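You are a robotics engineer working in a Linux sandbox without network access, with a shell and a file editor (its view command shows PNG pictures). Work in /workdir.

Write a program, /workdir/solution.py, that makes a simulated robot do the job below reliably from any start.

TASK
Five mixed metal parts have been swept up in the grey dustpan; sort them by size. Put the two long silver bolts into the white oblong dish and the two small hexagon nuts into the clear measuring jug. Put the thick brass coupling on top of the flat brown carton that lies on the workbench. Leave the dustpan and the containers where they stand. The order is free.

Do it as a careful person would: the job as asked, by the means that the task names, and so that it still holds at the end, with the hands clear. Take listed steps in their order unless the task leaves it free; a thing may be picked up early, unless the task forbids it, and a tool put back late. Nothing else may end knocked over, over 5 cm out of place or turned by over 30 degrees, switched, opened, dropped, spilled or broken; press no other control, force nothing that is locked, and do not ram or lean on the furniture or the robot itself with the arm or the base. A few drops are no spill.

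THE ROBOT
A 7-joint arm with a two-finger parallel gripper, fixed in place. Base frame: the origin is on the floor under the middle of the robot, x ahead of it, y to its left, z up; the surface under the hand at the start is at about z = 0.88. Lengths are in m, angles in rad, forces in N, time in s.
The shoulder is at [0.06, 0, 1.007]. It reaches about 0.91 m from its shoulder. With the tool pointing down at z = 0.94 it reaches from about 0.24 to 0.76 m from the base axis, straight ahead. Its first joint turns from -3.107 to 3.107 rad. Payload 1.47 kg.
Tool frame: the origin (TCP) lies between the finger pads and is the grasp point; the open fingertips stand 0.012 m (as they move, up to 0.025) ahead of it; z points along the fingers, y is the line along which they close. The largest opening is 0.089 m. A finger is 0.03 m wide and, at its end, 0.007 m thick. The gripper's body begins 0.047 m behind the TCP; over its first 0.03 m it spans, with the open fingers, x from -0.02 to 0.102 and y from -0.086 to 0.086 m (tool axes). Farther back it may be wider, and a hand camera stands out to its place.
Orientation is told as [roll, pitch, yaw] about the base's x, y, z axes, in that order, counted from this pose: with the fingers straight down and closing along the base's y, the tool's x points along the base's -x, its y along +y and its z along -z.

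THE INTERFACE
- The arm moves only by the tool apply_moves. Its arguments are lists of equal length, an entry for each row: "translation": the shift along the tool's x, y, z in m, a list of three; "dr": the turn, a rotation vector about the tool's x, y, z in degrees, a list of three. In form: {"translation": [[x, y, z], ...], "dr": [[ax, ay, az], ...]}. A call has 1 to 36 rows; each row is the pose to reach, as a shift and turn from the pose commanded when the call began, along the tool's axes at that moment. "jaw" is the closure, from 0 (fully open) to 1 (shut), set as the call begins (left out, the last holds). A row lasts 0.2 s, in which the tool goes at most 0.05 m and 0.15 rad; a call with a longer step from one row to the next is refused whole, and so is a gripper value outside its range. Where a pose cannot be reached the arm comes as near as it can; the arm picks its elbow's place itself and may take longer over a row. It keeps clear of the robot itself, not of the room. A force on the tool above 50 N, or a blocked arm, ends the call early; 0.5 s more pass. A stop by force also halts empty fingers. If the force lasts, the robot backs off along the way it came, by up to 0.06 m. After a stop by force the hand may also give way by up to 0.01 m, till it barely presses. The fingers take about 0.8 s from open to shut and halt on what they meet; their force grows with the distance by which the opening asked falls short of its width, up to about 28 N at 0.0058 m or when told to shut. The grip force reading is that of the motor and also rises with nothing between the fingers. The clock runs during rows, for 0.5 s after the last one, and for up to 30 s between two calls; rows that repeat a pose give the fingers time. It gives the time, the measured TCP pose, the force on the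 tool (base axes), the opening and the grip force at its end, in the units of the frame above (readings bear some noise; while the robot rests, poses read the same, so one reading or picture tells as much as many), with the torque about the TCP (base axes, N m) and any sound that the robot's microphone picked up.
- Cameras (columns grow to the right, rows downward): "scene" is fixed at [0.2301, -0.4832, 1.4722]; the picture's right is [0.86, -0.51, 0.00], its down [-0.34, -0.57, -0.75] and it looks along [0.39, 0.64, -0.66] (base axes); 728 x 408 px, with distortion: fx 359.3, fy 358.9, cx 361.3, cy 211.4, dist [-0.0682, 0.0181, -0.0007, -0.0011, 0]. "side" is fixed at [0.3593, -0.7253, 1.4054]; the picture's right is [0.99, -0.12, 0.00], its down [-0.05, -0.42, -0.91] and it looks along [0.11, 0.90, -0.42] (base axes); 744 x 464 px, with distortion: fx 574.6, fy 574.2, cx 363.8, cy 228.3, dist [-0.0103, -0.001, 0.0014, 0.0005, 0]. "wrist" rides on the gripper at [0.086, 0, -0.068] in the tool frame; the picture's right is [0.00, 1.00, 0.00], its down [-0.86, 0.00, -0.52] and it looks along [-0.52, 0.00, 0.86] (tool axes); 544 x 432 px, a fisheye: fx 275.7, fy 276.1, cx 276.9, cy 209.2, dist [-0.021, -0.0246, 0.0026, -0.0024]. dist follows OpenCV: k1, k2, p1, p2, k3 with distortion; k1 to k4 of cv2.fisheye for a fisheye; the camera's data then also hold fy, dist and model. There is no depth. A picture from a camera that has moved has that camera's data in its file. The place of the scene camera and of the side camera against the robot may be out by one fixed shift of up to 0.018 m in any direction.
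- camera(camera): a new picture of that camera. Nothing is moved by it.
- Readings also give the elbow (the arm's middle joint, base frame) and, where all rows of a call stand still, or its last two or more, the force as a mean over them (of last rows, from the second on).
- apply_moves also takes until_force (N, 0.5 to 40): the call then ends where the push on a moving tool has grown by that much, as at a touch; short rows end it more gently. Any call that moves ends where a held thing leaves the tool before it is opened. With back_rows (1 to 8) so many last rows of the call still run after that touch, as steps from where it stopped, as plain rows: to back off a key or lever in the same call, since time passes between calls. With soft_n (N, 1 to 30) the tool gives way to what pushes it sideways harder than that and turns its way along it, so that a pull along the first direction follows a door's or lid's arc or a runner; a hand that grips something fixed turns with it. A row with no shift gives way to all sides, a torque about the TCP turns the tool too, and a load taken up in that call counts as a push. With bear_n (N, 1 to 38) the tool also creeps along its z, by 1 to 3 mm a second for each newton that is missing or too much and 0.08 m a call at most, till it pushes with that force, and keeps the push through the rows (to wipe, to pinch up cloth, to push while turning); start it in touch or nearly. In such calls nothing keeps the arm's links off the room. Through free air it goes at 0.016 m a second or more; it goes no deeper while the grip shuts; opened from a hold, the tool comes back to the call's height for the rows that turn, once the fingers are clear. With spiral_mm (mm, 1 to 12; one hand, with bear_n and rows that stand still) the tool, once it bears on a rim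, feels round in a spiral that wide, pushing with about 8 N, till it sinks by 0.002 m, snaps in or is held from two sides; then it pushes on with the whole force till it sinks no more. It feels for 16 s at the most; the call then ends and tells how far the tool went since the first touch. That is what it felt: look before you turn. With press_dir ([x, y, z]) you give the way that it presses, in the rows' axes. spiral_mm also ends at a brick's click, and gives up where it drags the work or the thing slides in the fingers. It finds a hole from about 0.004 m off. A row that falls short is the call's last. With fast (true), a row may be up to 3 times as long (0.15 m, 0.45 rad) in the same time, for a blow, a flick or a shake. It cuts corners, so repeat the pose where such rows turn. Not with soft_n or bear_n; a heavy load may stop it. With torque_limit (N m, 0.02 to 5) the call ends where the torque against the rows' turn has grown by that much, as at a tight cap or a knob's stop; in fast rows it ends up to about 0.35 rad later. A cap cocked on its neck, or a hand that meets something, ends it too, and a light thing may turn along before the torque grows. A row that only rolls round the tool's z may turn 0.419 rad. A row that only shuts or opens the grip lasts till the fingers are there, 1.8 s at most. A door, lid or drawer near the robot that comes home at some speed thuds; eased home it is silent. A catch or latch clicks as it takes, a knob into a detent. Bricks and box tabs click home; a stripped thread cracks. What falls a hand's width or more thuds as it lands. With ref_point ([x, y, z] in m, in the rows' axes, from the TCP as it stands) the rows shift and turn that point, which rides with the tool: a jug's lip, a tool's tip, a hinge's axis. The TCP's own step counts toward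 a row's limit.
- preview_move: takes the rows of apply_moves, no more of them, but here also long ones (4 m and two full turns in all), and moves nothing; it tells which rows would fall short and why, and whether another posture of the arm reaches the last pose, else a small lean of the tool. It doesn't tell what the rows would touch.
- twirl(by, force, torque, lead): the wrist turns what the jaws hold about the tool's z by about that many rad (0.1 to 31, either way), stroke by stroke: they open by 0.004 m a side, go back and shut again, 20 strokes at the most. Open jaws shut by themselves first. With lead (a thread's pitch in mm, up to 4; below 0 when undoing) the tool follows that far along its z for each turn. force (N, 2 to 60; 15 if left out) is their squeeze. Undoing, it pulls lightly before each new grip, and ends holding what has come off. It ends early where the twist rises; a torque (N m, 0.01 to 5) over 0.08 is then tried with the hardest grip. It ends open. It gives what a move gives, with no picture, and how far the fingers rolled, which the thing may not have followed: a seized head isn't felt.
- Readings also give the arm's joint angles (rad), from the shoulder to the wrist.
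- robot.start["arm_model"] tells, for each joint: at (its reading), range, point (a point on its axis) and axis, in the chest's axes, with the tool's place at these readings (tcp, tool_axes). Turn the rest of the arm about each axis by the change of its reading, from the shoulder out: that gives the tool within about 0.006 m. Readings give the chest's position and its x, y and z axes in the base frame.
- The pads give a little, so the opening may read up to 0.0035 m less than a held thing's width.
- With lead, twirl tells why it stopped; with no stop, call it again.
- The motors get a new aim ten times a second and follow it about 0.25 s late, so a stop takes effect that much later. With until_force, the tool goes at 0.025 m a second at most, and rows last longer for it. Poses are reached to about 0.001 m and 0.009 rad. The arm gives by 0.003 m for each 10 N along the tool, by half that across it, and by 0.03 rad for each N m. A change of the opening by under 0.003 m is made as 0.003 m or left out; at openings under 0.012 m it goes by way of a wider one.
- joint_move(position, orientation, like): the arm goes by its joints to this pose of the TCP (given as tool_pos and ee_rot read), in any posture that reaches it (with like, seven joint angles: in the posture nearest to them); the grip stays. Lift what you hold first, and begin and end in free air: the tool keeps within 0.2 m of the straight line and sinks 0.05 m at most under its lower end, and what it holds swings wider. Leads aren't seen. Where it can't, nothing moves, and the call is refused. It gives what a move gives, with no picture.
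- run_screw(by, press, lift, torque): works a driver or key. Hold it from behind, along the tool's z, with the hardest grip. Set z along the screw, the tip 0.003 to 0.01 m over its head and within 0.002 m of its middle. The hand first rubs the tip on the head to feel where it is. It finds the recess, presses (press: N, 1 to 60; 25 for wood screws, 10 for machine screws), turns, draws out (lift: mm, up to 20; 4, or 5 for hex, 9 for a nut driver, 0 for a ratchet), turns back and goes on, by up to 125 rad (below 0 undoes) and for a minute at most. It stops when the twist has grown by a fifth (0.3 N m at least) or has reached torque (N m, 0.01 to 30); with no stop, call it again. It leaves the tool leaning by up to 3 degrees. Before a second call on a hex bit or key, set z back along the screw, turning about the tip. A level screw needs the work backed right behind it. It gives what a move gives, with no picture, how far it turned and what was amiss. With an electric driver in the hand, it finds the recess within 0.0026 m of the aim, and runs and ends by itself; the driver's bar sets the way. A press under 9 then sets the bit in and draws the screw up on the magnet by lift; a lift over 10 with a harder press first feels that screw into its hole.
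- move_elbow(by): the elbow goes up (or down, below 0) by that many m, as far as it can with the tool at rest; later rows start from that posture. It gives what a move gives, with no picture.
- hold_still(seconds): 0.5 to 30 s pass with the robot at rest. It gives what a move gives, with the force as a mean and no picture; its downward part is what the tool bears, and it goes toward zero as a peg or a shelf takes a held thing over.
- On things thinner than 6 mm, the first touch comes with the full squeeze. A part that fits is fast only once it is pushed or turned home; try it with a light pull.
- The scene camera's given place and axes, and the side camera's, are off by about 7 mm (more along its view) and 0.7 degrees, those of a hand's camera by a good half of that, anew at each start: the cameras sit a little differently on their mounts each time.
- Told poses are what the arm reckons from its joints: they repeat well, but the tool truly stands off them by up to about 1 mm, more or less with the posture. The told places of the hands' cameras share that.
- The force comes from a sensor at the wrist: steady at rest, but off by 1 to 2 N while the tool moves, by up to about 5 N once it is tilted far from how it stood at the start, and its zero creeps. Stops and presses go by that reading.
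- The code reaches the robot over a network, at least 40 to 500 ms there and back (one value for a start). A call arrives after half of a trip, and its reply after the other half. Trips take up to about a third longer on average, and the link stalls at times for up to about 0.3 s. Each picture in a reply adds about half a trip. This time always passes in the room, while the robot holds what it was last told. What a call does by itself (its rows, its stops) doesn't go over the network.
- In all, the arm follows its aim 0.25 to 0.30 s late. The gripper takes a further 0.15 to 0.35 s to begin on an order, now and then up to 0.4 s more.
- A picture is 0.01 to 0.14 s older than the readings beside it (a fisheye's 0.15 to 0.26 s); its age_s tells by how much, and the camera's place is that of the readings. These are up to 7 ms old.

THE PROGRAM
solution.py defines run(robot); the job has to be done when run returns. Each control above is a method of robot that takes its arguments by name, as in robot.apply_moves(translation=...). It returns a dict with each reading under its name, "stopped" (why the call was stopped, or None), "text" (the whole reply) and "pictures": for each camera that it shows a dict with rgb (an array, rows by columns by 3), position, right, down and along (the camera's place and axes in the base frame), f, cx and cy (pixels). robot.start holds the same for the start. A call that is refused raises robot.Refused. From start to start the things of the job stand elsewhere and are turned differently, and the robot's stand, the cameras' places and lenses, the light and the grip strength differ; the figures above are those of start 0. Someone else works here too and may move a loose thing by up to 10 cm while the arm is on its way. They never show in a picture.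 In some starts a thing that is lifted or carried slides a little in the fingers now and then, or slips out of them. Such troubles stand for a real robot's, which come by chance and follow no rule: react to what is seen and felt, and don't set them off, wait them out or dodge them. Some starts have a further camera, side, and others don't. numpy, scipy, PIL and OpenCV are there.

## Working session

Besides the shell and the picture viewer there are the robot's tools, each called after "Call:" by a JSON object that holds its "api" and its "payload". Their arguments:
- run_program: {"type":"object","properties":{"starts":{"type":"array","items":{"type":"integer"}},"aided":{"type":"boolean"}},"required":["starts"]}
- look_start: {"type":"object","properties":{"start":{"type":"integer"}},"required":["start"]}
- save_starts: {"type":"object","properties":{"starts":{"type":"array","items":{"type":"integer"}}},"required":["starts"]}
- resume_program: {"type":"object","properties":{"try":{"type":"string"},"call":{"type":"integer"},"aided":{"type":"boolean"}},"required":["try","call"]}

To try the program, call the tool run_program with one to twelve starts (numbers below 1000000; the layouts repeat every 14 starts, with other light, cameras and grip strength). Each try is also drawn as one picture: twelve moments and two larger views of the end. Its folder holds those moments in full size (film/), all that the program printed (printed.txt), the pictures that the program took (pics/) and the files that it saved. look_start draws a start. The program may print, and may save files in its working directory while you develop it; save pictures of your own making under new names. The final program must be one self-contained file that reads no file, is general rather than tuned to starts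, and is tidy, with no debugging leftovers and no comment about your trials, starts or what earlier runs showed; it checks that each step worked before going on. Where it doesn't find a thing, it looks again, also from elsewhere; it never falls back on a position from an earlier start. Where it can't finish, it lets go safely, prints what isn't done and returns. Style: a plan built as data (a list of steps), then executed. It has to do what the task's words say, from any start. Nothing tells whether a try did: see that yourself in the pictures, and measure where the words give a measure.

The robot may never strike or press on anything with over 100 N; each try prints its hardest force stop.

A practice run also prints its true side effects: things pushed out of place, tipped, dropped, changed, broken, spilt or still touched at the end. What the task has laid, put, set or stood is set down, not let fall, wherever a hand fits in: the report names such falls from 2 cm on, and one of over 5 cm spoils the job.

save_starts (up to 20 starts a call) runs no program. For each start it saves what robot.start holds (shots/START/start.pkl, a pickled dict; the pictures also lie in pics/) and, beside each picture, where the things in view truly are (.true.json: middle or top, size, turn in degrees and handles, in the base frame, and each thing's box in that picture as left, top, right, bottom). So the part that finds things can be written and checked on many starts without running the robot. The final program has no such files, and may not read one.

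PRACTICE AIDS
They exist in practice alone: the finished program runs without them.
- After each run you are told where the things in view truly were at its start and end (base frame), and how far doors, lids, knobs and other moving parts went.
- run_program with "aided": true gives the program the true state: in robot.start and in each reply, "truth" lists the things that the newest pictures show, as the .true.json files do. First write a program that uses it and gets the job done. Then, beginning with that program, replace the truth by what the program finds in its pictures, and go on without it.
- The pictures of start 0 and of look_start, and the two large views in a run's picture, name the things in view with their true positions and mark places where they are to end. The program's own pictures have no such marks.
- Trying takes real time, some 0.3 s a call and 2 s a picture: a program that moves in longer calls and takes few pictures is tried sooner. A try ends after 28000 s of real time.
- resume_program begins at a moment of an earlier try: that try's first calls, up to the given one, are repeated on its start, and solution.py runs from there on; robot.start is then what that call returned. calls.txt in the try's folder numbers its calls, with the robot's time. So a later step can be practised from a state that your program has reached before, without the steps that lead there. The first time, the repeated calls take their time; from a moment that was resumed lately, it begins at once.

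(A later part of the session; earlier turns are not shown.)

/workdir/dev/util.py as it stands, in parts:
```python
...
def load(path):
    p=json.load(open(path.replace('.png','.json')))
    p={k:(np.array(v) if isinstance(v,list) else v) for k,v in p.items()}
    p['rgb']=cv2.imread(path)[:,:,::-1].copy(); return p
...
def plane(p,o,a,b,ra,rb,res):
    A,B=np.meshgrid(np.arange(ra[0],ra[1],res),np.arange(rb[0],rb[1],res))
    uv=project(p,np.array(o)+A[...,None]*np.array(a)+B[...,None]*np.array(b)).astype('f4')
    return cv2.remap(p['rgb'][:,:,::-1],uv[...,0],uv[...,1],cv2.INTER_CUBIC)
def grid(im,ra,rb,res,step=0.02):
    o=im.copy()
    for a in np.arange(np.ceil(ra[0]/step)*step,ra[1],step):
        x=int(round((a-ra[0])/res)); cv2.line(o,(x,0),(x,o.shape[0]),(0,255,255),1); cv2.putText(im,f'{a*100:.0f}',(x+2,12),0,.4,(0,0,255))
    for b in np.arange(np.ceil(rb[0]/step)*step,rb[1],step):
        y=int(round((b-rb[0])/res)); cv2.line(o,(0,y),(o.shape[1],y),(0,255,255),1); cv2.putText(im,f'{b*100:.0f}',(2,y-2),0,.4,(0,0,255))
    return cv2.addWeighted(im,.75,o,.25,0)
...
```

Call:
{"api": "run_program", "payload": {"starts": [0], "aided": true}}

```text
start 0: the program ran to its end; ended at 183 s after 115 calls; force stops 0; side effects: none; picture: runs/005_start0/film.png
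truly, at the start (base frame, m): bolt middle [0.431, 0.12, 0.892], turned -90.0 degrees; soaking dish middle [0.672, 0.144, 0.922], turned -133.0 degrees; bolt middle [0.311, 0.12, 0.892], turned -90.0 degrees; nut middle [0.391, 0.07, 0.888], turned -90.0 degrees; measuring jug middle [0.571, -0.218, 0.952], turned -78.0 degrees; nut middle [0.361, 0.14, 0.888], turned -90.0 degrees; brass coupling middle [0.341, 0.07, 0.898], turned -90.0 degrees; water panel carton middle [0.502, 0.53, 0.905], turned 0.0 degrees; hose clip middle [0.271, -0.13, 0.886], turned -90.0 degrees; dustpan middle [0.371, 0.158, 0.912], turned -90.0 degrees
truly, at the end (base frame, m): bolt middle [0.65, 0.121, 0.891], turned 133.0 degrees; soaking dish middle [0.663, 0.134, 0.922], turned -133.0 degrees; bolt middle [0.311, 0.12, 0.892], turned -90.0 degrees; nut middle [0.563, -0.198, 0.888], turned -114.0 degrees; measuring jug middle [0.568, -0.218, 0.952], turned -78.0 degrees; nut middle [0.552, -0.221, 0.888], turned -60.0 degrees; brass coupling middle [0.403, 0.469, 0.944], turned -126.0 degrees; water panel carton middle [0.502, 0.53, 0.905], turned 0.0 degrees; power switch middle [0.664, -0.395, 1.126], turned to 0.0 degrees (shut 0.0, open 70.0); water valve lever middle [0.556, -0.425, 0.945], turned to 0.0 degrees (shut 0.0, open 90.0); humidity dial middle [0.665, -0.435, 1.228], turned to 0.0 degrees (shut 0.0, open 270.0); blower switch middle [0.664, -0.475, 1.126], turned to 0.0 degrees (shut 0.0, open 70.0); hose clip middle [0.271, -0.13, 0.886], turned -90.0 degrees; dustpan middle [0.371, 0.158, 0.912], turned -90.0 degrees
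truly, parts that move: humidity dial turns from 0 (shut) to 270 (open) degrees: 0 at the start, 0 to 0 on the way, 0 at the end; power switch turns from 0 (shut) to 70 (open) degrees: 0 at the start, 0 to 0 on the way, 0 at the end; blower switch turns from 0 (shut) to 70 (open) degrees: 0 at the start, 0 to 0 on the way, 0 at the end; water valve lever turns from 0 (shut) to 90 (open) degrees: 0 at the start, 0 to 0 on the way, 0 at the end; carton flap turns from 0 (shut) to 170 (open) degrees: -0 at the start, -0 to -0 on the way, -0 at the end
 144.5
jaw [0.026] -> [0.5662, -0.1983, 0.9884] None [0.2, -0.1, 1.2] 0.0256 [-0.447, 0.241, 0.082, 1.679, -0.017, 1.229, -1.56] 147.0
go [ 0.567 -0.198  1.09 ] -> [0.567, -0.1976, 1.0885] None [0.3, 0.2, -0.8] 0.0256 [-0.44, 0.243, 0.08, 1.391, -0.017, 1.506, -1.559] 148.4
go [0.371 0.058 1.09 ] -> [0.3709, 0.0582, 1.0883] None [0.2, 0.2, -0.6] 0.0256 [-0.18, -0.571, 0.264, 2.19, 0.136, 1.506, -1.534] 151.7
go [0.361 0.11  0.98 ] -> [0.3615, 0.1101, 0.9804] None [-0.2, 0.3, -0.4] 0.0344 [-0.12, -0.574, 0.4, 2.484, 0.229, 1.203, -1.433] 153.8
go [0.361 0.14  0.94 ] -> [0.3611, 0.1399, 0.9402] None [0.1, 0.3, -0.3] 0.0344 [-0.089, -0.504, 0.48, 2.541, 0.258, 1.066, -1.358] 155.6
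go [0.361 0.14  0.914] -> [0.3611, 0.1398, 0.9142] None [-0.2, 0.4, -0.1] 0.0344 [-0.089, -0.461, 0.503, 2.588, 0.255, 0.983, -1.346] 158.1
go [0.361 0.14  0.904] -> [0.3609, 0.1401, 0.9082] stopped in row 10: the force on the tool changed by as much as was asked; the commanded pose now lies on the row's line, as far along as the tool got [-0.3, 0.3, 0.5] 0.0344 [-0.084, -0.454, 0.501, 2.604, 0.262, 0.955, -1.349] 160.8
go [0.361 0.14  0.91 ] -> [0.3611, 0.1403, 0.9094] None [-0.2, 0.4, -0.1] 0.0344 [-0.082, -0.456, 0.499, 2.602, 0.26, 0.958, -1.356] 162.8
jaw [0] -> [0.361, 0.1403, 0.9094] None [-0.2, 0.3, -0.2] 0.0164 [-0.082, -0.456, 0.499, 2.602, 0.26, 0.958, -1.356] 164.5
go [0.361 0.14  1.09 ] -> [0.3619, 0.1396, 1.0901] None [0.0, 0.6, -0.3] 0.0164 [-0.098, -0.536, 0.386, 2.14, 0.195, 1.511, -1.342] 166.7
go [ 0.558 -0.217  1.13 ] -> [0.5588, -0.2147, 1.1312] None [-0.3, 0.3, -0.2] 0.0164 [-0.443, 0.278, 0.045, 1.216, -0.009, 1.644, -1.595] 171.6
go [ 0.566 -0.199  1.06 ] -> [0.5652, -0.2007, 1.0608] None [-0.3, 0.1, -0.4] 0.0164 [-0.422, 0.227, 0.054, 1.491, -0.017, 1.424, -1.571] 174.0
go [ 0.566 -0.199  0.99 ] -> [0.5653, -0.1982, 0.9893] None [-0.4, 0.4, 0.1] 0.0164 [-0.421, 0.236, 0.051, 1.681, -0.007, 1.23, -1.555] 176.1
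go [ 0.566 -0.199  0.96 ] -> [0.5654, -0.1983, 0.9886] stopped in row 3: the force on the tool changed by as much as was asked; the commanded pose now lies on the row's line, as far along as the tool got [-0.1, 0.2, 0.1] 0.0164 [-0.417, 0.229, 0.052, 1.695, -0.017, 1.213, -1.56] 177.5
jaw [0.026] -> [0.565, -0.1971, 0.9886] None [-0.4, -0.4, 2.2] 0.0264 [-0.417, 0.227, 0.052, 1.695, -0.017, 1.216, -1.559] 180.7
go [ 0.566 -0.199  1.09 ] -> [0.5651, -0.1989, 1.0893] None [-0.1, 0.5, -0.6] 0.0264 [-0.419, 0.236, 0.049, 1.396, -0.007, 1.508, -1.569] 182.1
```

```bash
cd /workdir; sed -e 's/stopped in row \([0-9]*\): the force on the tool changed.*tool got/STOP\1/' runs/005_start0/printed.txt | head -56 | cut -c1-190
python3 -c "
import sys; sys.path.insert(0,'dev')
from util import *
log,T=pickle.load(open('runs/005_start0/log.pkl','rb'))
print([(i,l['tag']) for i,l in enumerate(log)])
def m(ids,f):
  ims=[cv2.resize(log[i]['pic']['rgb'][:,:,::-1],(544,432)) for i in ids]
  cv2.imwrite(f,np.vstack([np.hstack(ims[:3]),np.hstack(ims[3:6]),np.hstack(ims[6:])]))
m([0,1,2,13,14,15,31,32,33],'dev/a.png')
"
```

```text
jm [ 0.404 -0.241  1.3  ] -> [0.4037, -0.2411, 1.2999] None [0.1, 0.3, 0.3] 0.0888 [-0.628, -0.417, 0.01, 1.672, 0.007, 1.365, -0.003] 3.6
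go [0.466 0.109 1.3  ] -> [0.4647, 0.1093, 1.2996] None [0.4, -0.2, -0.4] 0.0888 [-0.223, -0.454, 0.302, 1.676, 0.22, 1.381, -0.162] 6.9
go [0.237 0.381 1.3  ] -> [0.2358, 0.3804, 1.3012] None [0.1, -0.2, -0.1] 0.0888 [0.141, -0.562, 0.557, 1.648, 0.497, 1.477, -0.358] 10.1
go [0.371 0.058 1.09 ] -> [0.3716, 0.0581, 1.0882] None [0.0, -0.1, 0.0] 0.0888 [0.093, -0.543, 0.066, 2.192, 0.037, 1.494, -1.431] 13.8
go [0.341 0.04  0.98 ] -> [0.3407, 0.0408, 0.9803] None [0.1, 0.0, 0.0] 0.0476 [0.073, -0.67, 0.058, 2.583, 0.04, 1.23, -1.463] 16.4
go [0.341 0.07  0.94 ] -> [0.3411, 0.0698, 0.9399] None [-0.3, 0.0, 0.0] 0.0476 [0.112, -0.614, 0.119, 2.663, 0.079, 1.094, -1.395] 18.1
go [0.341 0.07  0.914] -> [0.3412, 0.0698, 0.9135] None [0.1, 0.0, 0.1] 0.0476 [0.117, -0.586, 0.126, 2.726, 0.079, 0.995, -1.389] 20.7
go [0.341 0.07  0.904] -> [0.3414, 0.0699, 0.9074] STOP10 [-0.1, -0.1, 0.4] 0.0476 [0.119, -0.569, 0.12, 2.731, 0.08, 0.977, -1.4] 23.5
go [0.341 0.07  0.911] -> [0.341, 0.0697, 0.9104] None [0.1, 0.1, -0.1] 0.0476 [0.119, -0.576, 0.12, 2.728, 0.082, 0.99, -1.393] 24.8
jaw [0] -> [0.3411, 0.0698, 0.9103] None [0.0, 0.0, -0.1] 0.0308 [0.119, -0.576, 0.12, 2.726, 0.08, 0.99, -1.393] 26.2
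go [0.341 0.07  1.09 ] -> [0.3403, 0.0705, 1.0901] None [-0.2, 0.1, -1.5] 0.0308 [0.131, -0.642, 0.08, 2.25, 0.045, 1.531, -1.382] 28.3
go [0.373 0.43  1.12 ] -> [0.3731, 0.43, 1.1212] None [-0.2, -0.2, -0.8] 0.0304 [0.182, -0.077, 0.728, 1.759, 0.061, 1.136, -0.042] 31.9
go [0.402 0.47  0.97 ] -> [0.4017, 0.4704, 0.9699] None [0.1, 0.5, -0.4] 0.0304 [0.387, 0.466, 0.707, 1.529, -0.309, 1.262, 0.195] 34.0
go [0.402 0.47  0.945] -> [0.402, 0.4699, 0.9577] STOP11 [-0.3, -0.4, 0.5] 0.0304 [0.386, 0.473, 0.7, 1.555, -0.312, 1.229, 0.199] 37.0
jaw [0.05] -> [0.402, 0.4699, 0.9577] None [-0.1, -0.1, 0.1] 0.0496 [0.386, 0.473, 0.7, 1.555, -0.312, 1.23, 0.199] 38.4
go [0.402 0.47  1.09 ] -> [0.4019, 0.4695, 1.0904] None [-0.1, 0.0, 0.2] 0.0496 [0.483, 0.478, 0.696, 1.148, -0.305, 1.613, 0.162] 40.2
go [0.371 0.058 1.09 ] -> [0.3699, 0.0588, 1.0894] None [-0.2, -0.1, 0.0] 0.0496 [-0.093, -0.565, 0.197, 2.194, 0.11, 1.501, -1.504] 44.1
go [0.431 0.09  0.98 ] -> [0.4306, 0.0892, 0.9801] None [-0.4, -0.2, 0.3] 0.0316 [-0.077, -0.312, 0.286, 2.307, 0.091, 1.143, -1.412] 46.2
go [0.431 0.12  0.94 ] -> [0.4312, 0.1204, 0.9397] None [0.0, 0.2, 0.1] 0.0316 [-0.045, -0.25, 0.34, 2.368, 0.099, 1.009, -1.337] 47.9
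go [0.431 0.12  0.914] -> [0.4308, 0.1192, 0.9137] None [-0.2, 0.0, 0.1] 0.0316 [-0.044, -0.215, 0.344, 2.417, 0.093, 0.925, -1.332] 50.4
go [0.431 0.12  0.904] -> [0.4316, 0.1205, 0.9085] STOP9 [-0.3, 0.0, 0.5] 0.0316 [-0.044, -0.199, 0.351, 2.417, 0.08, 0.915, -1.318] 53.1
go [0.431 0.12  0.91 ] -> [0.4295, 0.1198, 0.9097] None [-0.2, 0.0, 0.1] 0.0316 [-0.04, -0.213, 0.344, 2.428, 0.093, 0.913, -1.337] 54.4
jaw [0] -> [0.4296, 0.1198, 0.9097] None [0.1, -0.1, -0.1] 0.0096 [-0.04, -0.211, 0.344, 2.428, 0.093, 0.913, -1.337] 56.1
go [0.431 0.12  1.09 ] -> [0.4313, 0.1197, 1.0495] stopped in row 6: the held thing left the tool; the commanded pose is now the measured one [-0.2, 0.2, 0.1] 0.0 [-0.031, -0.316, 0.293, 2.1
go [0.575 0.085 1.09 ] -> [0.5753, 0.0846, 1.0904] None [0.1, 0.1, -0.1] 0.0 [-0.295, -0.101, 0.433, 1.883, 0.059, 1.051, 0.873] 62.8
go [0.624 0.093 1.   ] -> [0.6239, 0.093, 1.0008] None [-0.2, 0.2, 0.2] 0.0 [-0.199, 0.365, 0.45, 1.508, -0.164, 1.311, 1.018] 64.6
go [0.624 0.093 0.925] -> [0.6247, 0.0925, 0.9236] None [-0.1, -0.1, -0.3] 0.0 [-0.236, 0.414, 0.471, 1.672, -0.202, 1.105, 1.042] 68.6
go [0.624 0.093 0.9  ] -> [0.6247, 0.0926, 0.908] STOP14 [-0.6, -0.1, 0.8] 0.0 [-0.229, 0.429, 0.463, 1.695, -0.209, 1.066, 1.047] 72.2
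jaw [0.03] -> [0.6249, 0.0928, 0.9088] None [0.3, 0.0, 1.5] 0.03 [-0.229, 0.424, 0.461, 1.702, -0.215, 1.058, 1.052] 74.7
go [0.624 0.093 1.09 ] -> [0.6236, 0.0924, 1.0885] None [0.0, -0.2, -0.5] 0.03 [-0.169, 0.387, 0.457, 1.225, -0.166, 1.567, 1.012] 76.6
go [0.371 0.058 1.09 ] -> [0.3704, 0.0583, 1.0906] None [-0.1, -0.1, 0.2] 0.03 [-0.155, -0.565, 0.243, 2.185, 0.131, 1.511, -1.527] 81.4
go [0.43 0.07 0.98] -> [0.4304, 0.0701, 0.9801] None [-0.2, 0.3, -0.4] 0.0328 [-0.133, -0.332, 0.29, 2.321, 0.103, 1.143, -1.559] 83.5
go [0.427 0.1   0.94 ] -> [0.4273, 0.1001, 0.9404] None [0.3, 0.0, -0.2] 0.0328 [-0.098, -0.288, 0.346, 2.4, 0.106, 1.011, -1.485] 85.3
go [0.427 0.1   0.914] -> [0.4271, 0.0999, 0.9133] None [-0.1, 0.1, -0.1] 0.0328 [-0.096, -0.244, 0.351, 2.443, 0.105, 0.932, -1.475] 87.8
go [0.427 0.1   0.904] -> [0.4278, 0.1002, 0.909] STOP8 [0.5, 0.2, 0.7] 0.022 [-0.096, -0.236, 0.351, 2.45, 0.101, 0.916, -1.471] 90.2
go [0.427 0.1   0.911] -> [0.4258, 0.0999, 0.9107] None [-0.2, 0.2, -0.2] 0.032 [-0.094, -0.244, 0.349, 2.452, 0.105, 0.922, -1.475] 91.4
jaw [0] -> [0.4259, 0.0999, 0.9108] None [-0.1, -0.1, -0.3] 0.01 [-0.094, -0.244, 0.349, 2.452, 0.105, 0.923, -1.473] 93.3
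go [0.427 0.1   1.09 ] -> [0.4265, 0.0991, 1.09] None [-0.3, 0.2, -0.6] 0.01 [-0.08, -0.346, 0.279, 2.019, 0.094, 1.457, -1.482] 95.3
go [0.6   0.109 1.09 ] -> [0.6007, 0.1101, 1.0902] None [-0.2, 0.1, -0.6] 0.01 [-0.267, 0.005, 0.468, 1.78, 0.005, 1.051, 0.949] 100.4
go [0.649 0.119 1.   ] -> [0.6491, 0.1192, 1.0011] None [-0.1, -0.1, -0.5] 0.01 [-0.18, 0.497, 0.529, 1.34, -0.253, 1.372, 1.094] 103.1
go [0.649 0.119 0.925] -> [0.6496, 0.119, 0.9244] None [-0.1, 0.1, -0.4] 0.01 [-0.188, 0.524, 0.499, 1.52, -0.264, 1.161, 1.115] 107.2
go [0.649 0.119 0.9  ] -> [0.6494, 0.1191, 0.9113] STOP13 [-0.4, 0.2, 0.5] 0.01 [-0.183, 0.541, 0.492, 1.532, -0.271, 1.138, 1.112] 110.5
jaw [0.03] -> [0.6495, 0.1192, 0.9104] None [-0.3, 0.1, -0.1] 0.0304 [-0.183, 0.541, 0.492, 1.534, -0.271, 1.136, 1.112] 113.7
go [0.649 0.119 1.09 ] -> [0.6496, 0.1194, 1.0893] None [0.2, 0.1, -0.3] 0.0304 [-0.079, 0.546, 0.476, 0.99, -0.239, 1.655, 1.065] 115.5
go [0.371 0.058 1.09 ] -> [0.3706, 0.0585, 1.0906] None [-0.2, 0.2, -0.2] 0.0304 [-0.236, -0.581, 0.298, 2.187, 0.164, 1.513, -1.562] 120.4
go [0.391 0.04  0.98 ] -> [0.3914, 0.0398, 0.98] None [-0.1, 0.2, -0.5] 0.0344 [-0.227, -0.494, 0.304, 2.447, 0.147, 1.18, -1.59] 122.3
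go [0.391 0.07  0.94 ] -> [0.3907, 0.0699, 0.9402] None [0.0, 0.1, -0.2] 0.0344 [-0.22, -0.457, 0.396, 2.525, 0.197, 1.051, -1.527] 124.0
go [0.391 0.07  0.914] -> [0.3915, 0.07, 0.9145] None [-0.2, 0.3, 0.0] 0.0344 [-0.215, -0.417, 0.407, 2.574, 0.197, 0.96, -1.52] 126.6
go [0.391 0.07  0.904] -> [0.3912, 0.0704, 0.9087] STOP9 [-0.3, 0.1, 0.1] 0.0344 [-0.213, -0.407, 0.408, 2.585, 0.195, 0.942, -1.525] 129.2
go [0.391 0.07  0.911] -> [0.3912, 0.0702, 0.9108] None [-0.1, 0.2, 0.1] 0.0344 [-0.213, -0.412, 0.407, 2.581, 0.197, 0.949, -1.518] 130.4
jaw [0] -> [0.3912, 0.0703, 0.9107] None [-0.2, 0.2, -0.1] 0.016 [-0.213, -0.412, 0.407, 2.581, 0.197, 0.949, -1.518] 132.1
go [0.391 0.07  1.09 ] -> [0.3908, 0.0688, 1.0903] None [-0.2, 0.1, 0.1] 0.016 [-0.222, -0.503, 0.316, 2.131, 0.155, 1.494, -1.531] 134.1
go [ 0.56  -0.217  1.13 ] -> [0.5599, -0.2169, 1.1293] None [0.0, 0.3, -0.3] 0.016 [-0.469, 0.291, 0.077, 1.203, -0.019, 1.651, -1.597] 138.2
go [ 0.567 -0.198  1.06 ] -> [0.567, -0.1998, 1.0606] None [0.1, 0.2, -0.1] 0.016 [-0.445, 0.229, 0.086, 1.491, -0.026, 1.419, -1.557] 140.7
go [ 0.567 -0.198  0.99 ] -> [0.5665, -0.1976, 0.9894] None [-0.2, 0.1, -0.2] 0.016 [-0.447, 0.237, 0.082, 1.679, -0.017, 1.229, -1.559] 143.0
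go [ 0.567 -0.198  0.96 ] -> [0.5675, -0.198, 0.9876] STOP4 [0.2, 0.2, -0.1] 0.016 [-0.447, 0.243, 0.082, 1.677, -0.017, 1.225, -1.559] 144.5
[(0, 'survey'), (1, 'survey'), (2, 'survey'), (3, 'pan'), (4, 'close'), (5, 'over'), (6, 'lifted'), (7, 'carton'), (8, 'after'), (9, 'pan'), (10, 'close'), (11, 'over'), (12, 'lifted'), (13, 'dish'), (14, 'in'), (15, 'in'), (16, 'after'), (17, 'pan'), (18, 'close'), (19, 'over'), (20, 'lifted'), (21, 'dish'), (22, 'in'), (23, 'in'), (24, 'after'), (25, 'pan'), (26, 'close'), (27, 'over'), (28, 'lifted'), (29, 'jug'), (30, 'jug2'), (31, 'in'), (32, 'in'), (33, 'after'), (34, 'pan'), (35, 'close'), (36, 'over'), (37, 'lifted'), (38, 'jug'), (39, 'jug2'), (40, 'in'), (41, 'in'), (42, 'after')]
```

View /workdir/dev/a.png

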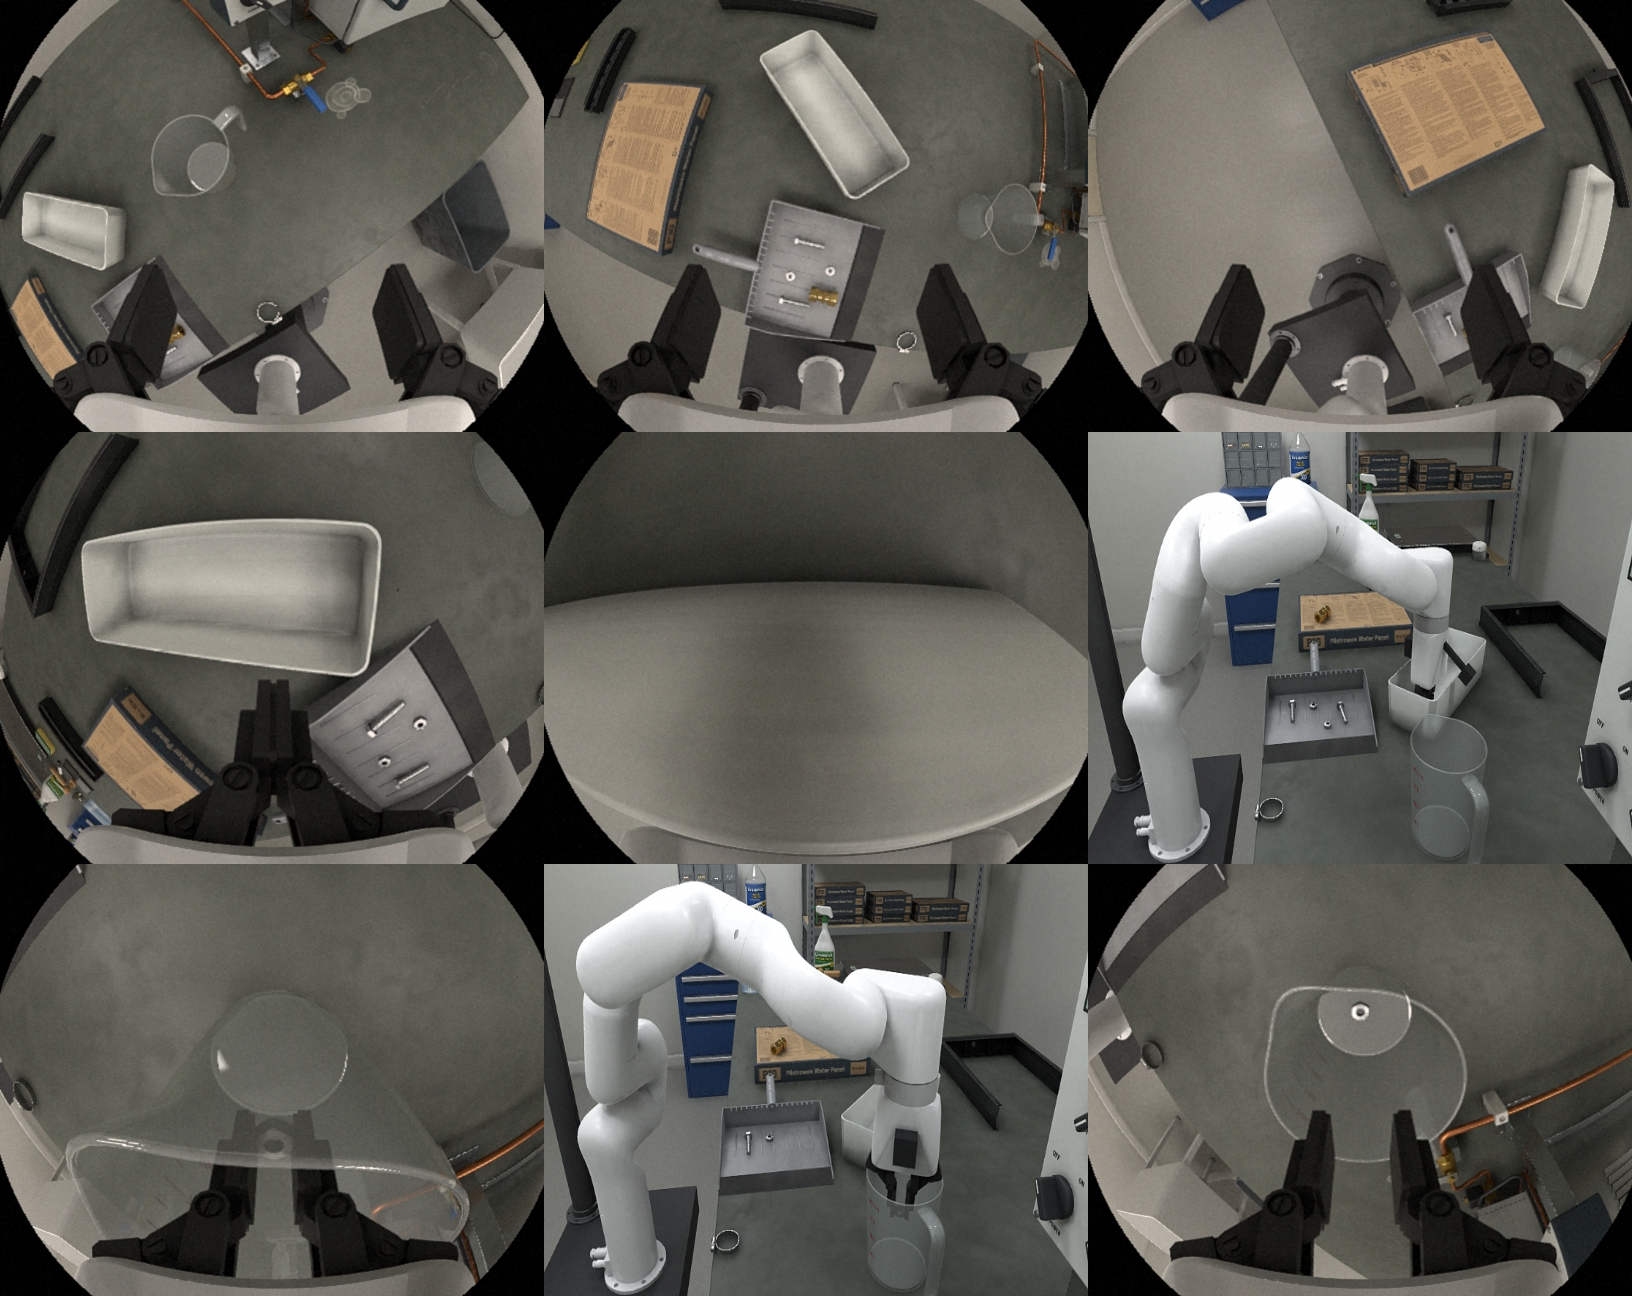

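```bash
cd /workdir; python3 -c "
import sys; sys.path.insert(0,'dev')
from util import *
log,T=pickle.load(open('runs/005_start0/log.pkl','rb'))
for i,l in enumerate(log):
  print(i,l['tag'],[(t['name'][:4],t['centre']) for t in l['truth'] if t['name'] in ('soaking dish','measuring jug')]) if i in (7,13,14,15,16,21,22,24,29,30,31,33,40,42) else 0
def v(i,c,yaw,z,ra,rb,res):
  a=np.radians(yaw); return grid(plane(log[i]['pic'],[c[0],c[1],z],[np.cos(a),np.sin(a),0],[np.sin(a),-np.cos(a),0],ra,rb,res),ra,rb,res)
A=np.hstack([v(13,(.672,.144),-133,z,(-.18,.18),(-.09,.09),.0005) for z in (.965,.884)])
B=np.hstack([v(29,(.571,-.218),-78,z,(-.1,.1),(-.08,.08),.0005) for z in (1.025,.885)]+[v(9,(.371,.158),-90,.884,(-.16,.16),(-.08,.08),.0005)])
C=np.hstack([v(9,(.371,.158),-90,z,(-.18,.18),(-.14,.14),.0005) for z in (.884,.935)])
cv2.imwrite('dev/a.png',np.vstack([A,B[:,:1440],C]))
"
```

```text
7 carton [('soak', [0.672, 0.144, 0.922]), ('meas', [0.571, -0.218, 0.952])]
13 dish [('soak', [0.672, 0.144, 0.922]), ('meas', [0.571, -0.218, 0.952])]
14 in [('soak', [0.672, 0.144, 0.922]), ('meas', [0.571, -0.218, 0.952])]
15 in [('soak', [0.672, 0.144, 0.922]), ('meas', [0.571, -0.218, 0.952])]
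16 after [('soak', [0.663, 0.134, 0.922]), ('meas', [0.571, -0.218, 0.952])]
21 dish [('soak', [0.663, 0.134, 0.922]), ('meas', [0.571, -0.218, 0.952])]
22 in [('soak', [0.663, 0.134, 0.922]), ('meas', [0.571, -0.218, 0.952])]
24 after [('soak', [0.663, 0.134, 0.922]), ('meas', [0.571, -0.218, 0.952])]
29 jug [('soak', [0.663, 0.134, 0.922]), ('meas', [0.571, -0.218, 0.952])]
30 jug2 [('soak', [0.663, 0.134, 0.922]), ('meas', [0.571, -0.218, 0.952])]
31 in [('soak', [0.663, 0.134, 0.922]), ('meas', [0.571, -0.218, 0.952])]
33 after [('soak', [0.663, 0.134, 0.922]), ('meas', [0.57, -0.218, 0.952])]
40 in [('soak', [0.663, 0.134, 0.922]), ('meas', [0.57, -0.218, 0.952])]
42 after [('soak', [0.663, 0.134, 0.922]), ('meas', [0.568, -0.218, 0.952])]
```

View /workdir/dev/a.png

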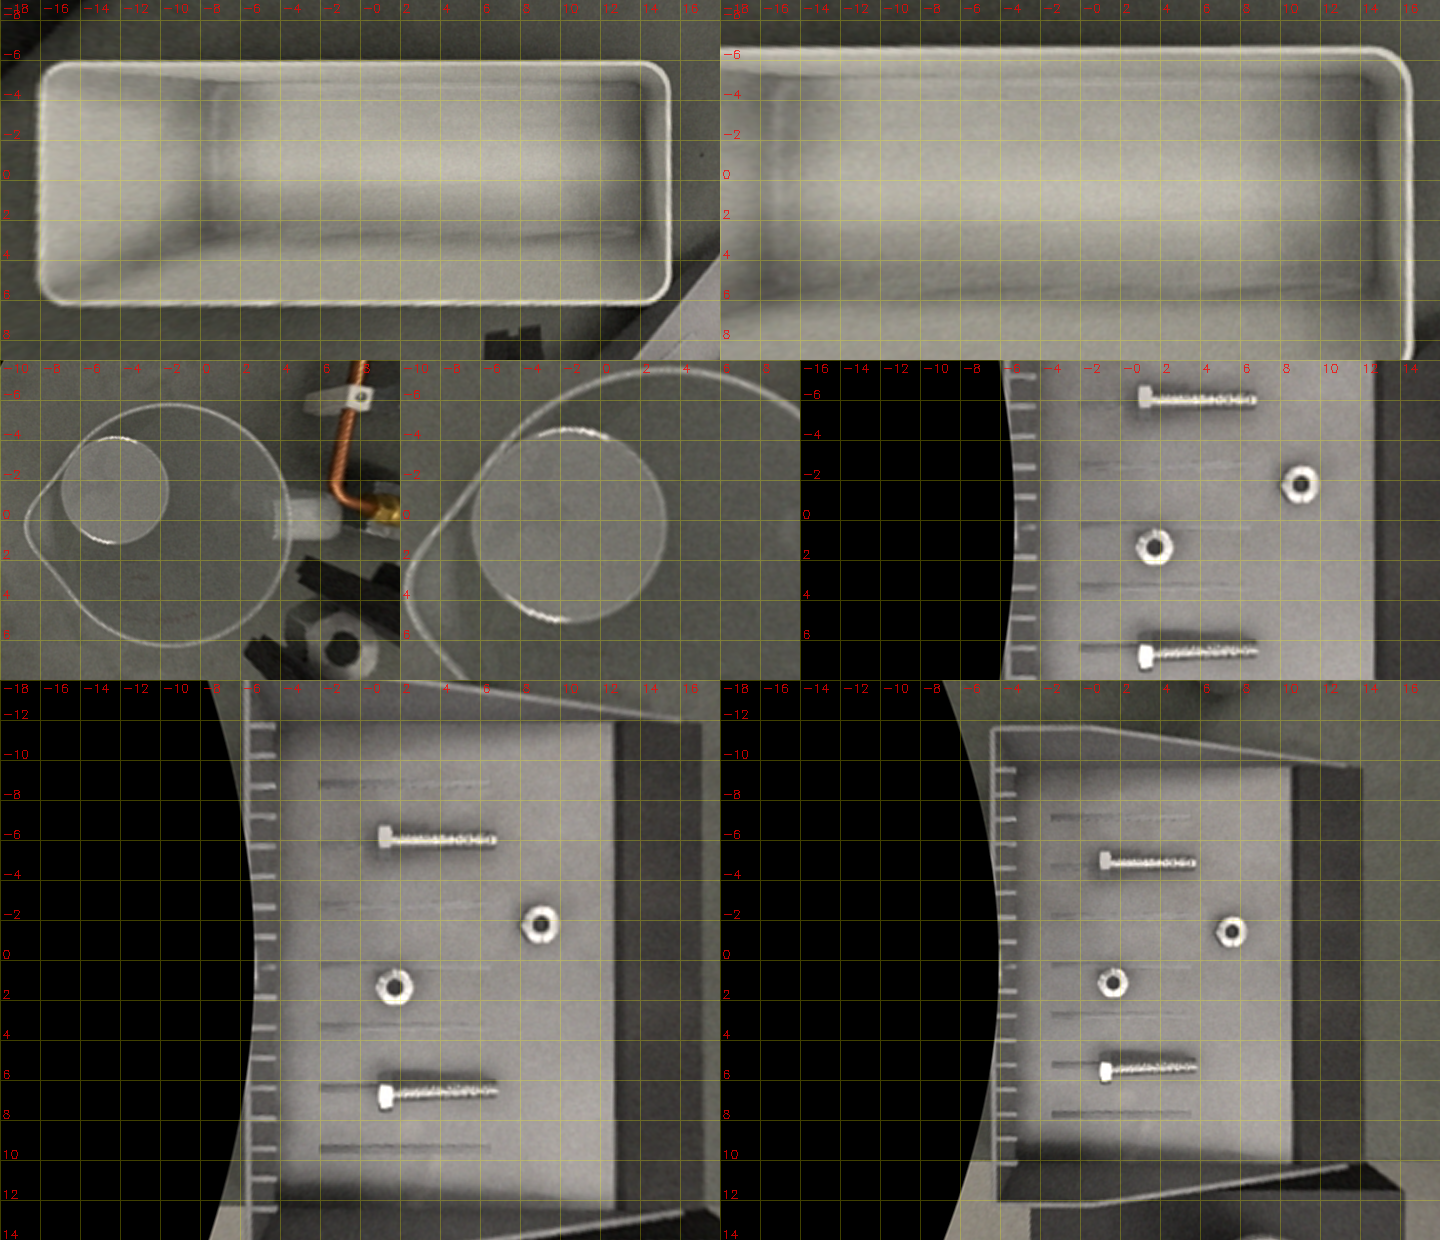

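```bash
cd /workdir; cat > dev/aided.py <<'E'
import numpy as np, time, pickle, cv2
from scipy.spatial.transform import Rotation as Rot
R0=np.diag([-1.,1,-1]); SH=np.array([.06,0]); MODE='job'
def unit(a): return np.array([np.cos(a),np.sin(a)])
def az(p): return np.arctan2(p[1]-SH[1],p[0]-SH[0])
def orient(p,yaw,lean): 
    a=az(p); return Rot.from_rotvec(lean*np.array([np.sin(a),-np.cos(a),0])).as_matrix()@Rot.from_euler('z',yaw).as_matrix()@R0
def Rof(r): return Rot.from_euler('xyz',r['ee_rot']).as_matrix()@R0
def reach(p,lean):
    r=np.linalg.norm(p[:2]-SH)-.247*np.sin(lean)-.076*np.cos(lean); z=p[2]+.247*np.cos(lean)-.076*np.sin(lean)-1.007
    return np.hypot(r,z)<.625
def stand(p,yaw,back):
    for lean in np.radians(np.arange(0,50,3)):
        q=p-back*orient(p,yaw,lean)[:,2]
        if reach(q,lean): break
    return q,yaw,lean
def run(robot):
    S={'r':robot.start}; T={}; log=[]; P={}; rng=np.random.default_rng(int(abs(robot.start['tool_pos'][0])*1e4))
    def upd(r):
        for t in r['truth']:
            if t['name'] not in('bolt','nut'):
                if t['name'] in T and t['name']!='brass coupling' and np.linalg.norm(np.subtract(T[t['name']]['centre'],t['centre']))>.004: print('EVENT moved',t['name'],T[t['name']]['centre'],t['centre'],T[t['name']].get('yaw'),t.get('yaw'),S['r']['time'])
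                T[t['name']]=t
    upd(robot.start)
    def show(tag,p):
        r=S['r']; print(tag,np.round(p,3),'->',r['tool_pos'],(r['stopped'] or '')[:48],r['contact_force'],r['finger_gap'],r['joint angles'],r['time'])
    def jm(p,yaw,lean=0):
        S['r']=robot.joint_move(position=list(p),orientation=Rot.from_matrix(orient(p,yaw,lean)@R0.T).as_euler('xyz').tolist(),like=[az(p),-.4,0,1.7,0,1.4,np.pi-(yaw-az(p))%(2*np.pi)])
        show('jm',p)
    class Slip(Exception): pass
    def go(p,yaw,lean=0,step=0.04,**k):
        p=np.array(p,float); r=S['r']; p0=np.array(r['tool_pos']); Rc=Rof(r)
        l0=np.arcsin(Rc[:2,2]@unit(az(p0))); M=orient(p0,0,l0).T@Rc; y0=-np.arctan2(M[1,0],M[0,0])
        a=np.r_[p0,(y0-az(p0))%(2*np.pi),l0]; b=np.r_[p,(yaw-az(p))%(2*np.pi),lean]
        d=b-a; n=int(max(2,np.ceil(np.linalg.norm(d[:3])/step),np.ceil(np.hypot(abs(d[3])+1.3*abs(az(p)-az(p0)),d[4])/.13)))
        if n>36:
            m=(a+b)/2; go(m[:3],az(m)+m[3],m[4],step,**k); return go(p,yaw,lean,step,**k)
        tr=[];dr=[]
        for i in range(1,n+1):
            m=a+d*i/n; x=m[:3]
            tr.append((Rc.T@(x-p0)).tolist()); dr.append(Rot.from_matrix(Rc.T@orient(x,az(x)+m[3],m[4])).as_rotvec(degrees=True).tolist())
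        S['r']=r=robot.apply_moves(translation=tr,dr=dr,**k); show('go',p)
        if r['stopped'] and 'left the tool' in r['stopped']: print('EVENT slip',S.get('held'),r['tool_pos'],r['time'],r['text'][-200:].split('\n')[-1]); raise Slip
        return r
    def jaw(gap):
        S['r']=robot.apply_moves(translation=[[0,0,0]],dr=[[0,0,0]],jaw=1-gap/.0888); show('jaw',[gap])
    def snap(tag,cam='wrist'):
        r=robot.camera(camera=cam); upd(r); pic=dict(r['pictures'][cam]); pic['rgb']=cv2.imencode('.png',pic['rgb'])[1]
        log.append(dict(tag=tag,pic=pic,truth=r['truth'],pos=S['r']['tool_pos'],rot=S['r']['ee_rot'],gap=S['r']['finger_gap'])); return r['truth']
    def pol(r,a,z): return np.r_[SH+r*unit(a),z]
    def best(p,yaw): return yaw if np.cos(yaw-az(p))<0 else yaw+np.pi
    def panview(flip=0):
        d=T['dustpan']; c=np.array(d['centre'][:2])+.06*unit(np.radians(d['yaw'])); yaw=best(c,np.radians(d['yaw']))+flip*np.pi
        if abs((yaw-az(c)+np.pi)%(2*np.pi)-np.pi)<.4: yaw+=np.pi/2
        go(*stand(np.r_[c,.885],yaw,.22),jaw=0); return c,snap('pan')
    def step(name,dest,lost):
            if lost is None: c,tr=panview()
            else:
                c=lost; go(*stand(np.r_[c,.885],az(c)+np.pi,.24),jaw=0); tr=snap('search')
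            t=min([t for t in tr if t['name']==name],key=lambda t:np.linalg.norm(np.array(t['centre'][:2])-c))
            for _ in range(3):
                p=np.array(t['centre'][:2]); yaw=best(p,np.radians(t['yaw'])); z=t['foot_top_z'][0]-.8835
                go(np.r_[p+.03*unit(yaw),.99+z],yaw,jaw=1-{'nut':.034,'bolt':.032}.get(name,.05)/.0888); tr=snap('close')
                t=min([t for t in tr if t['name']==name],key=lambda t:np.linalg.norm(np.array(t['centre'][:2])-p))
                if np.linalg.norm(t['centre'][:2]-p)<.003: break
                print('EVENT part moved',name,p,t['centre'],t['yaw'],S['r']['time'])
            print('pick',t)
            go(np.r_[p,.93+z],yaw)
            go(np.r_[p,.910+z],yaw,step=.003,until_force=3)
            jaw(0); S['held']=name
            if S['r']['finger_gap']<.005: print('EVENT miss',name,p,S['r']['time']); raise Slip
            go(np.r_[p,1.08],yaw,step=.03)
            if MODE!='job':
                c=S['drops'].pop(); yaw=az(c)+rng.uniform(1,5); q=stand(np.r_[c,1.08],yaw,0); go(*q); jaw(.05); 
                go(*stand(np.r_[c,.885],az(c)+np.pi,.24),jaw=0); tr=snap('search')
                for t in tr:
                    if t['name']==name and np.linalg.norm(t['centre'][:2]-c)<.15:
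                        print('EVENT drop',name,c,t); p=np.array(t['centre'])
                        go(*stand(p,az(c)+np.pi*1.4,.24)); snap('search')
                        go(*stand(p,best(p,np.radians(t['yaw'])),.13),jaw=.6); snap('close')
                        go(*stand(p,best(p,np.radians(t['yaw'])),.24)); break
                return
            for _ in range(3):
                d=T[dest]; c=np.array(d['centre'][:2]); u=unit(np.radians(d['yaw']))
                if dest=='measuring jug': c=c-u*.015; yaw=az(c)+np.pi*1.5; z=.996; back=.17
                elif dest=='soaking dish':
                    s=np.clip((SH-c)@u,-.07,.07)
                    if S.get('n'): s-=np.sign(s)*.05
                    c=c+u*s; yaw=best(c,np.radians(d['yaw'])+np.pi/2); z=.911; back=.21
                else:
                    v=np.array([-u[1],u[0]]); c=c+u*np.clip((SH-c)@u,-.1,.1)+v*np.clip((SH-c)@v,-.06,.06); yaw=az(c)+np.pi; z=.957; back=.24
                go(*stand(np.r_[c,z],yaw,back)); snap(dest)
                if np.linalg.norm(np.subtract(T[dest]['centre'],d['centre']))<.003: break
            look=stand(np.r_[c,z],yaw,back); _,_,lean=stand(np.r_[c,z+.09],yaw,0)
            go(np.r_[c,z+.09],yaw,lean)
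            if dest=='measuring jug': go(np.r_[c,z],yaw,lean,step=.005,until_force=2)
            else:
                go(np.r_[c,z+.016],yaw,lean,step=.005,until_force=4)
                r=go(np.r_[c,z-.01],yaw,lean,step=.0015,until_force=2.5); go(np.r_[c,r['tool_pos'][2]+.002],yaw,lean)
            jaw(S['r']['finger_gap']+.014)
            if dest=='soaking dish': S['n']=1
            go(np.r_[c,z+.1],yaw,lean); go(*look,jaw=0); snap('after '+dest)
    try:
        aa=np.radians([-35,15,65])
        if az(robot.start['tool_pos'])>.3: aa=aa[::-1]
        for i,a in enumerate(aa):
            (go if i else jm)(pol(.42,a,1.30),a+np.pi,np.radians(30)); snap('survey')
        panview(1)
        if MODE!='job':
            C=lambda n,a,b: np.array(T[n]['centre'][:2])+a*unit(np.radians(T[n]['yaw']))+b*unit(np.radians(T[n]['yaw']+90))
            D=[C('dustpan',.24,.05),C('dustpan',.27,-.02),C('dustpan',.16,0.03),C('dustpan',-.1,.07),C('water panel carton',-.08,-.07),C('soaking dish',np.clip((SH-C('soaking dish',0,0))@unit(np.radians(T['soaking dish']['yaw'])),-.07,.07),0)]
            S['drops']=[D[i] for i in rng.permutation(6)]
        for name,dest in [('brass coupling','water panel carton'),('bolt','soaking dish'),('bolt','soaking dish'),('nut','measuring jug'),('nut','measuring jug')]:
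            lost=None
            for k in range(4):
                try: step(name,dest,lost); break
                except Slip:
                    lost=np.array(S['r']['tool_pos'][:2]); go(np.r_[lost,max(1.08,S['r']['tool_pos'][2])],az(lost)+np.pi,stand(np.r_[lost,1.1],0,0)[2])
                    tr=snap('lost'); t=min([t for t in tr if t['name']==name],key=lambda t:np.linalg.norm(t['centre'][:2]-lost)); print('EVENT fell to',t)
                    if dest!='water panel carton' and np.linalg.norm(np.subtract(t['centre'],T[dest]['centre'])[:2])<.09: break
    finally:
        pickle.dump((log,T),open('log.pkl','wb'))
        print('\n'*1+'.'*1500)
E
cp dev/aided.py solution.py
```

```text
(no output)
```

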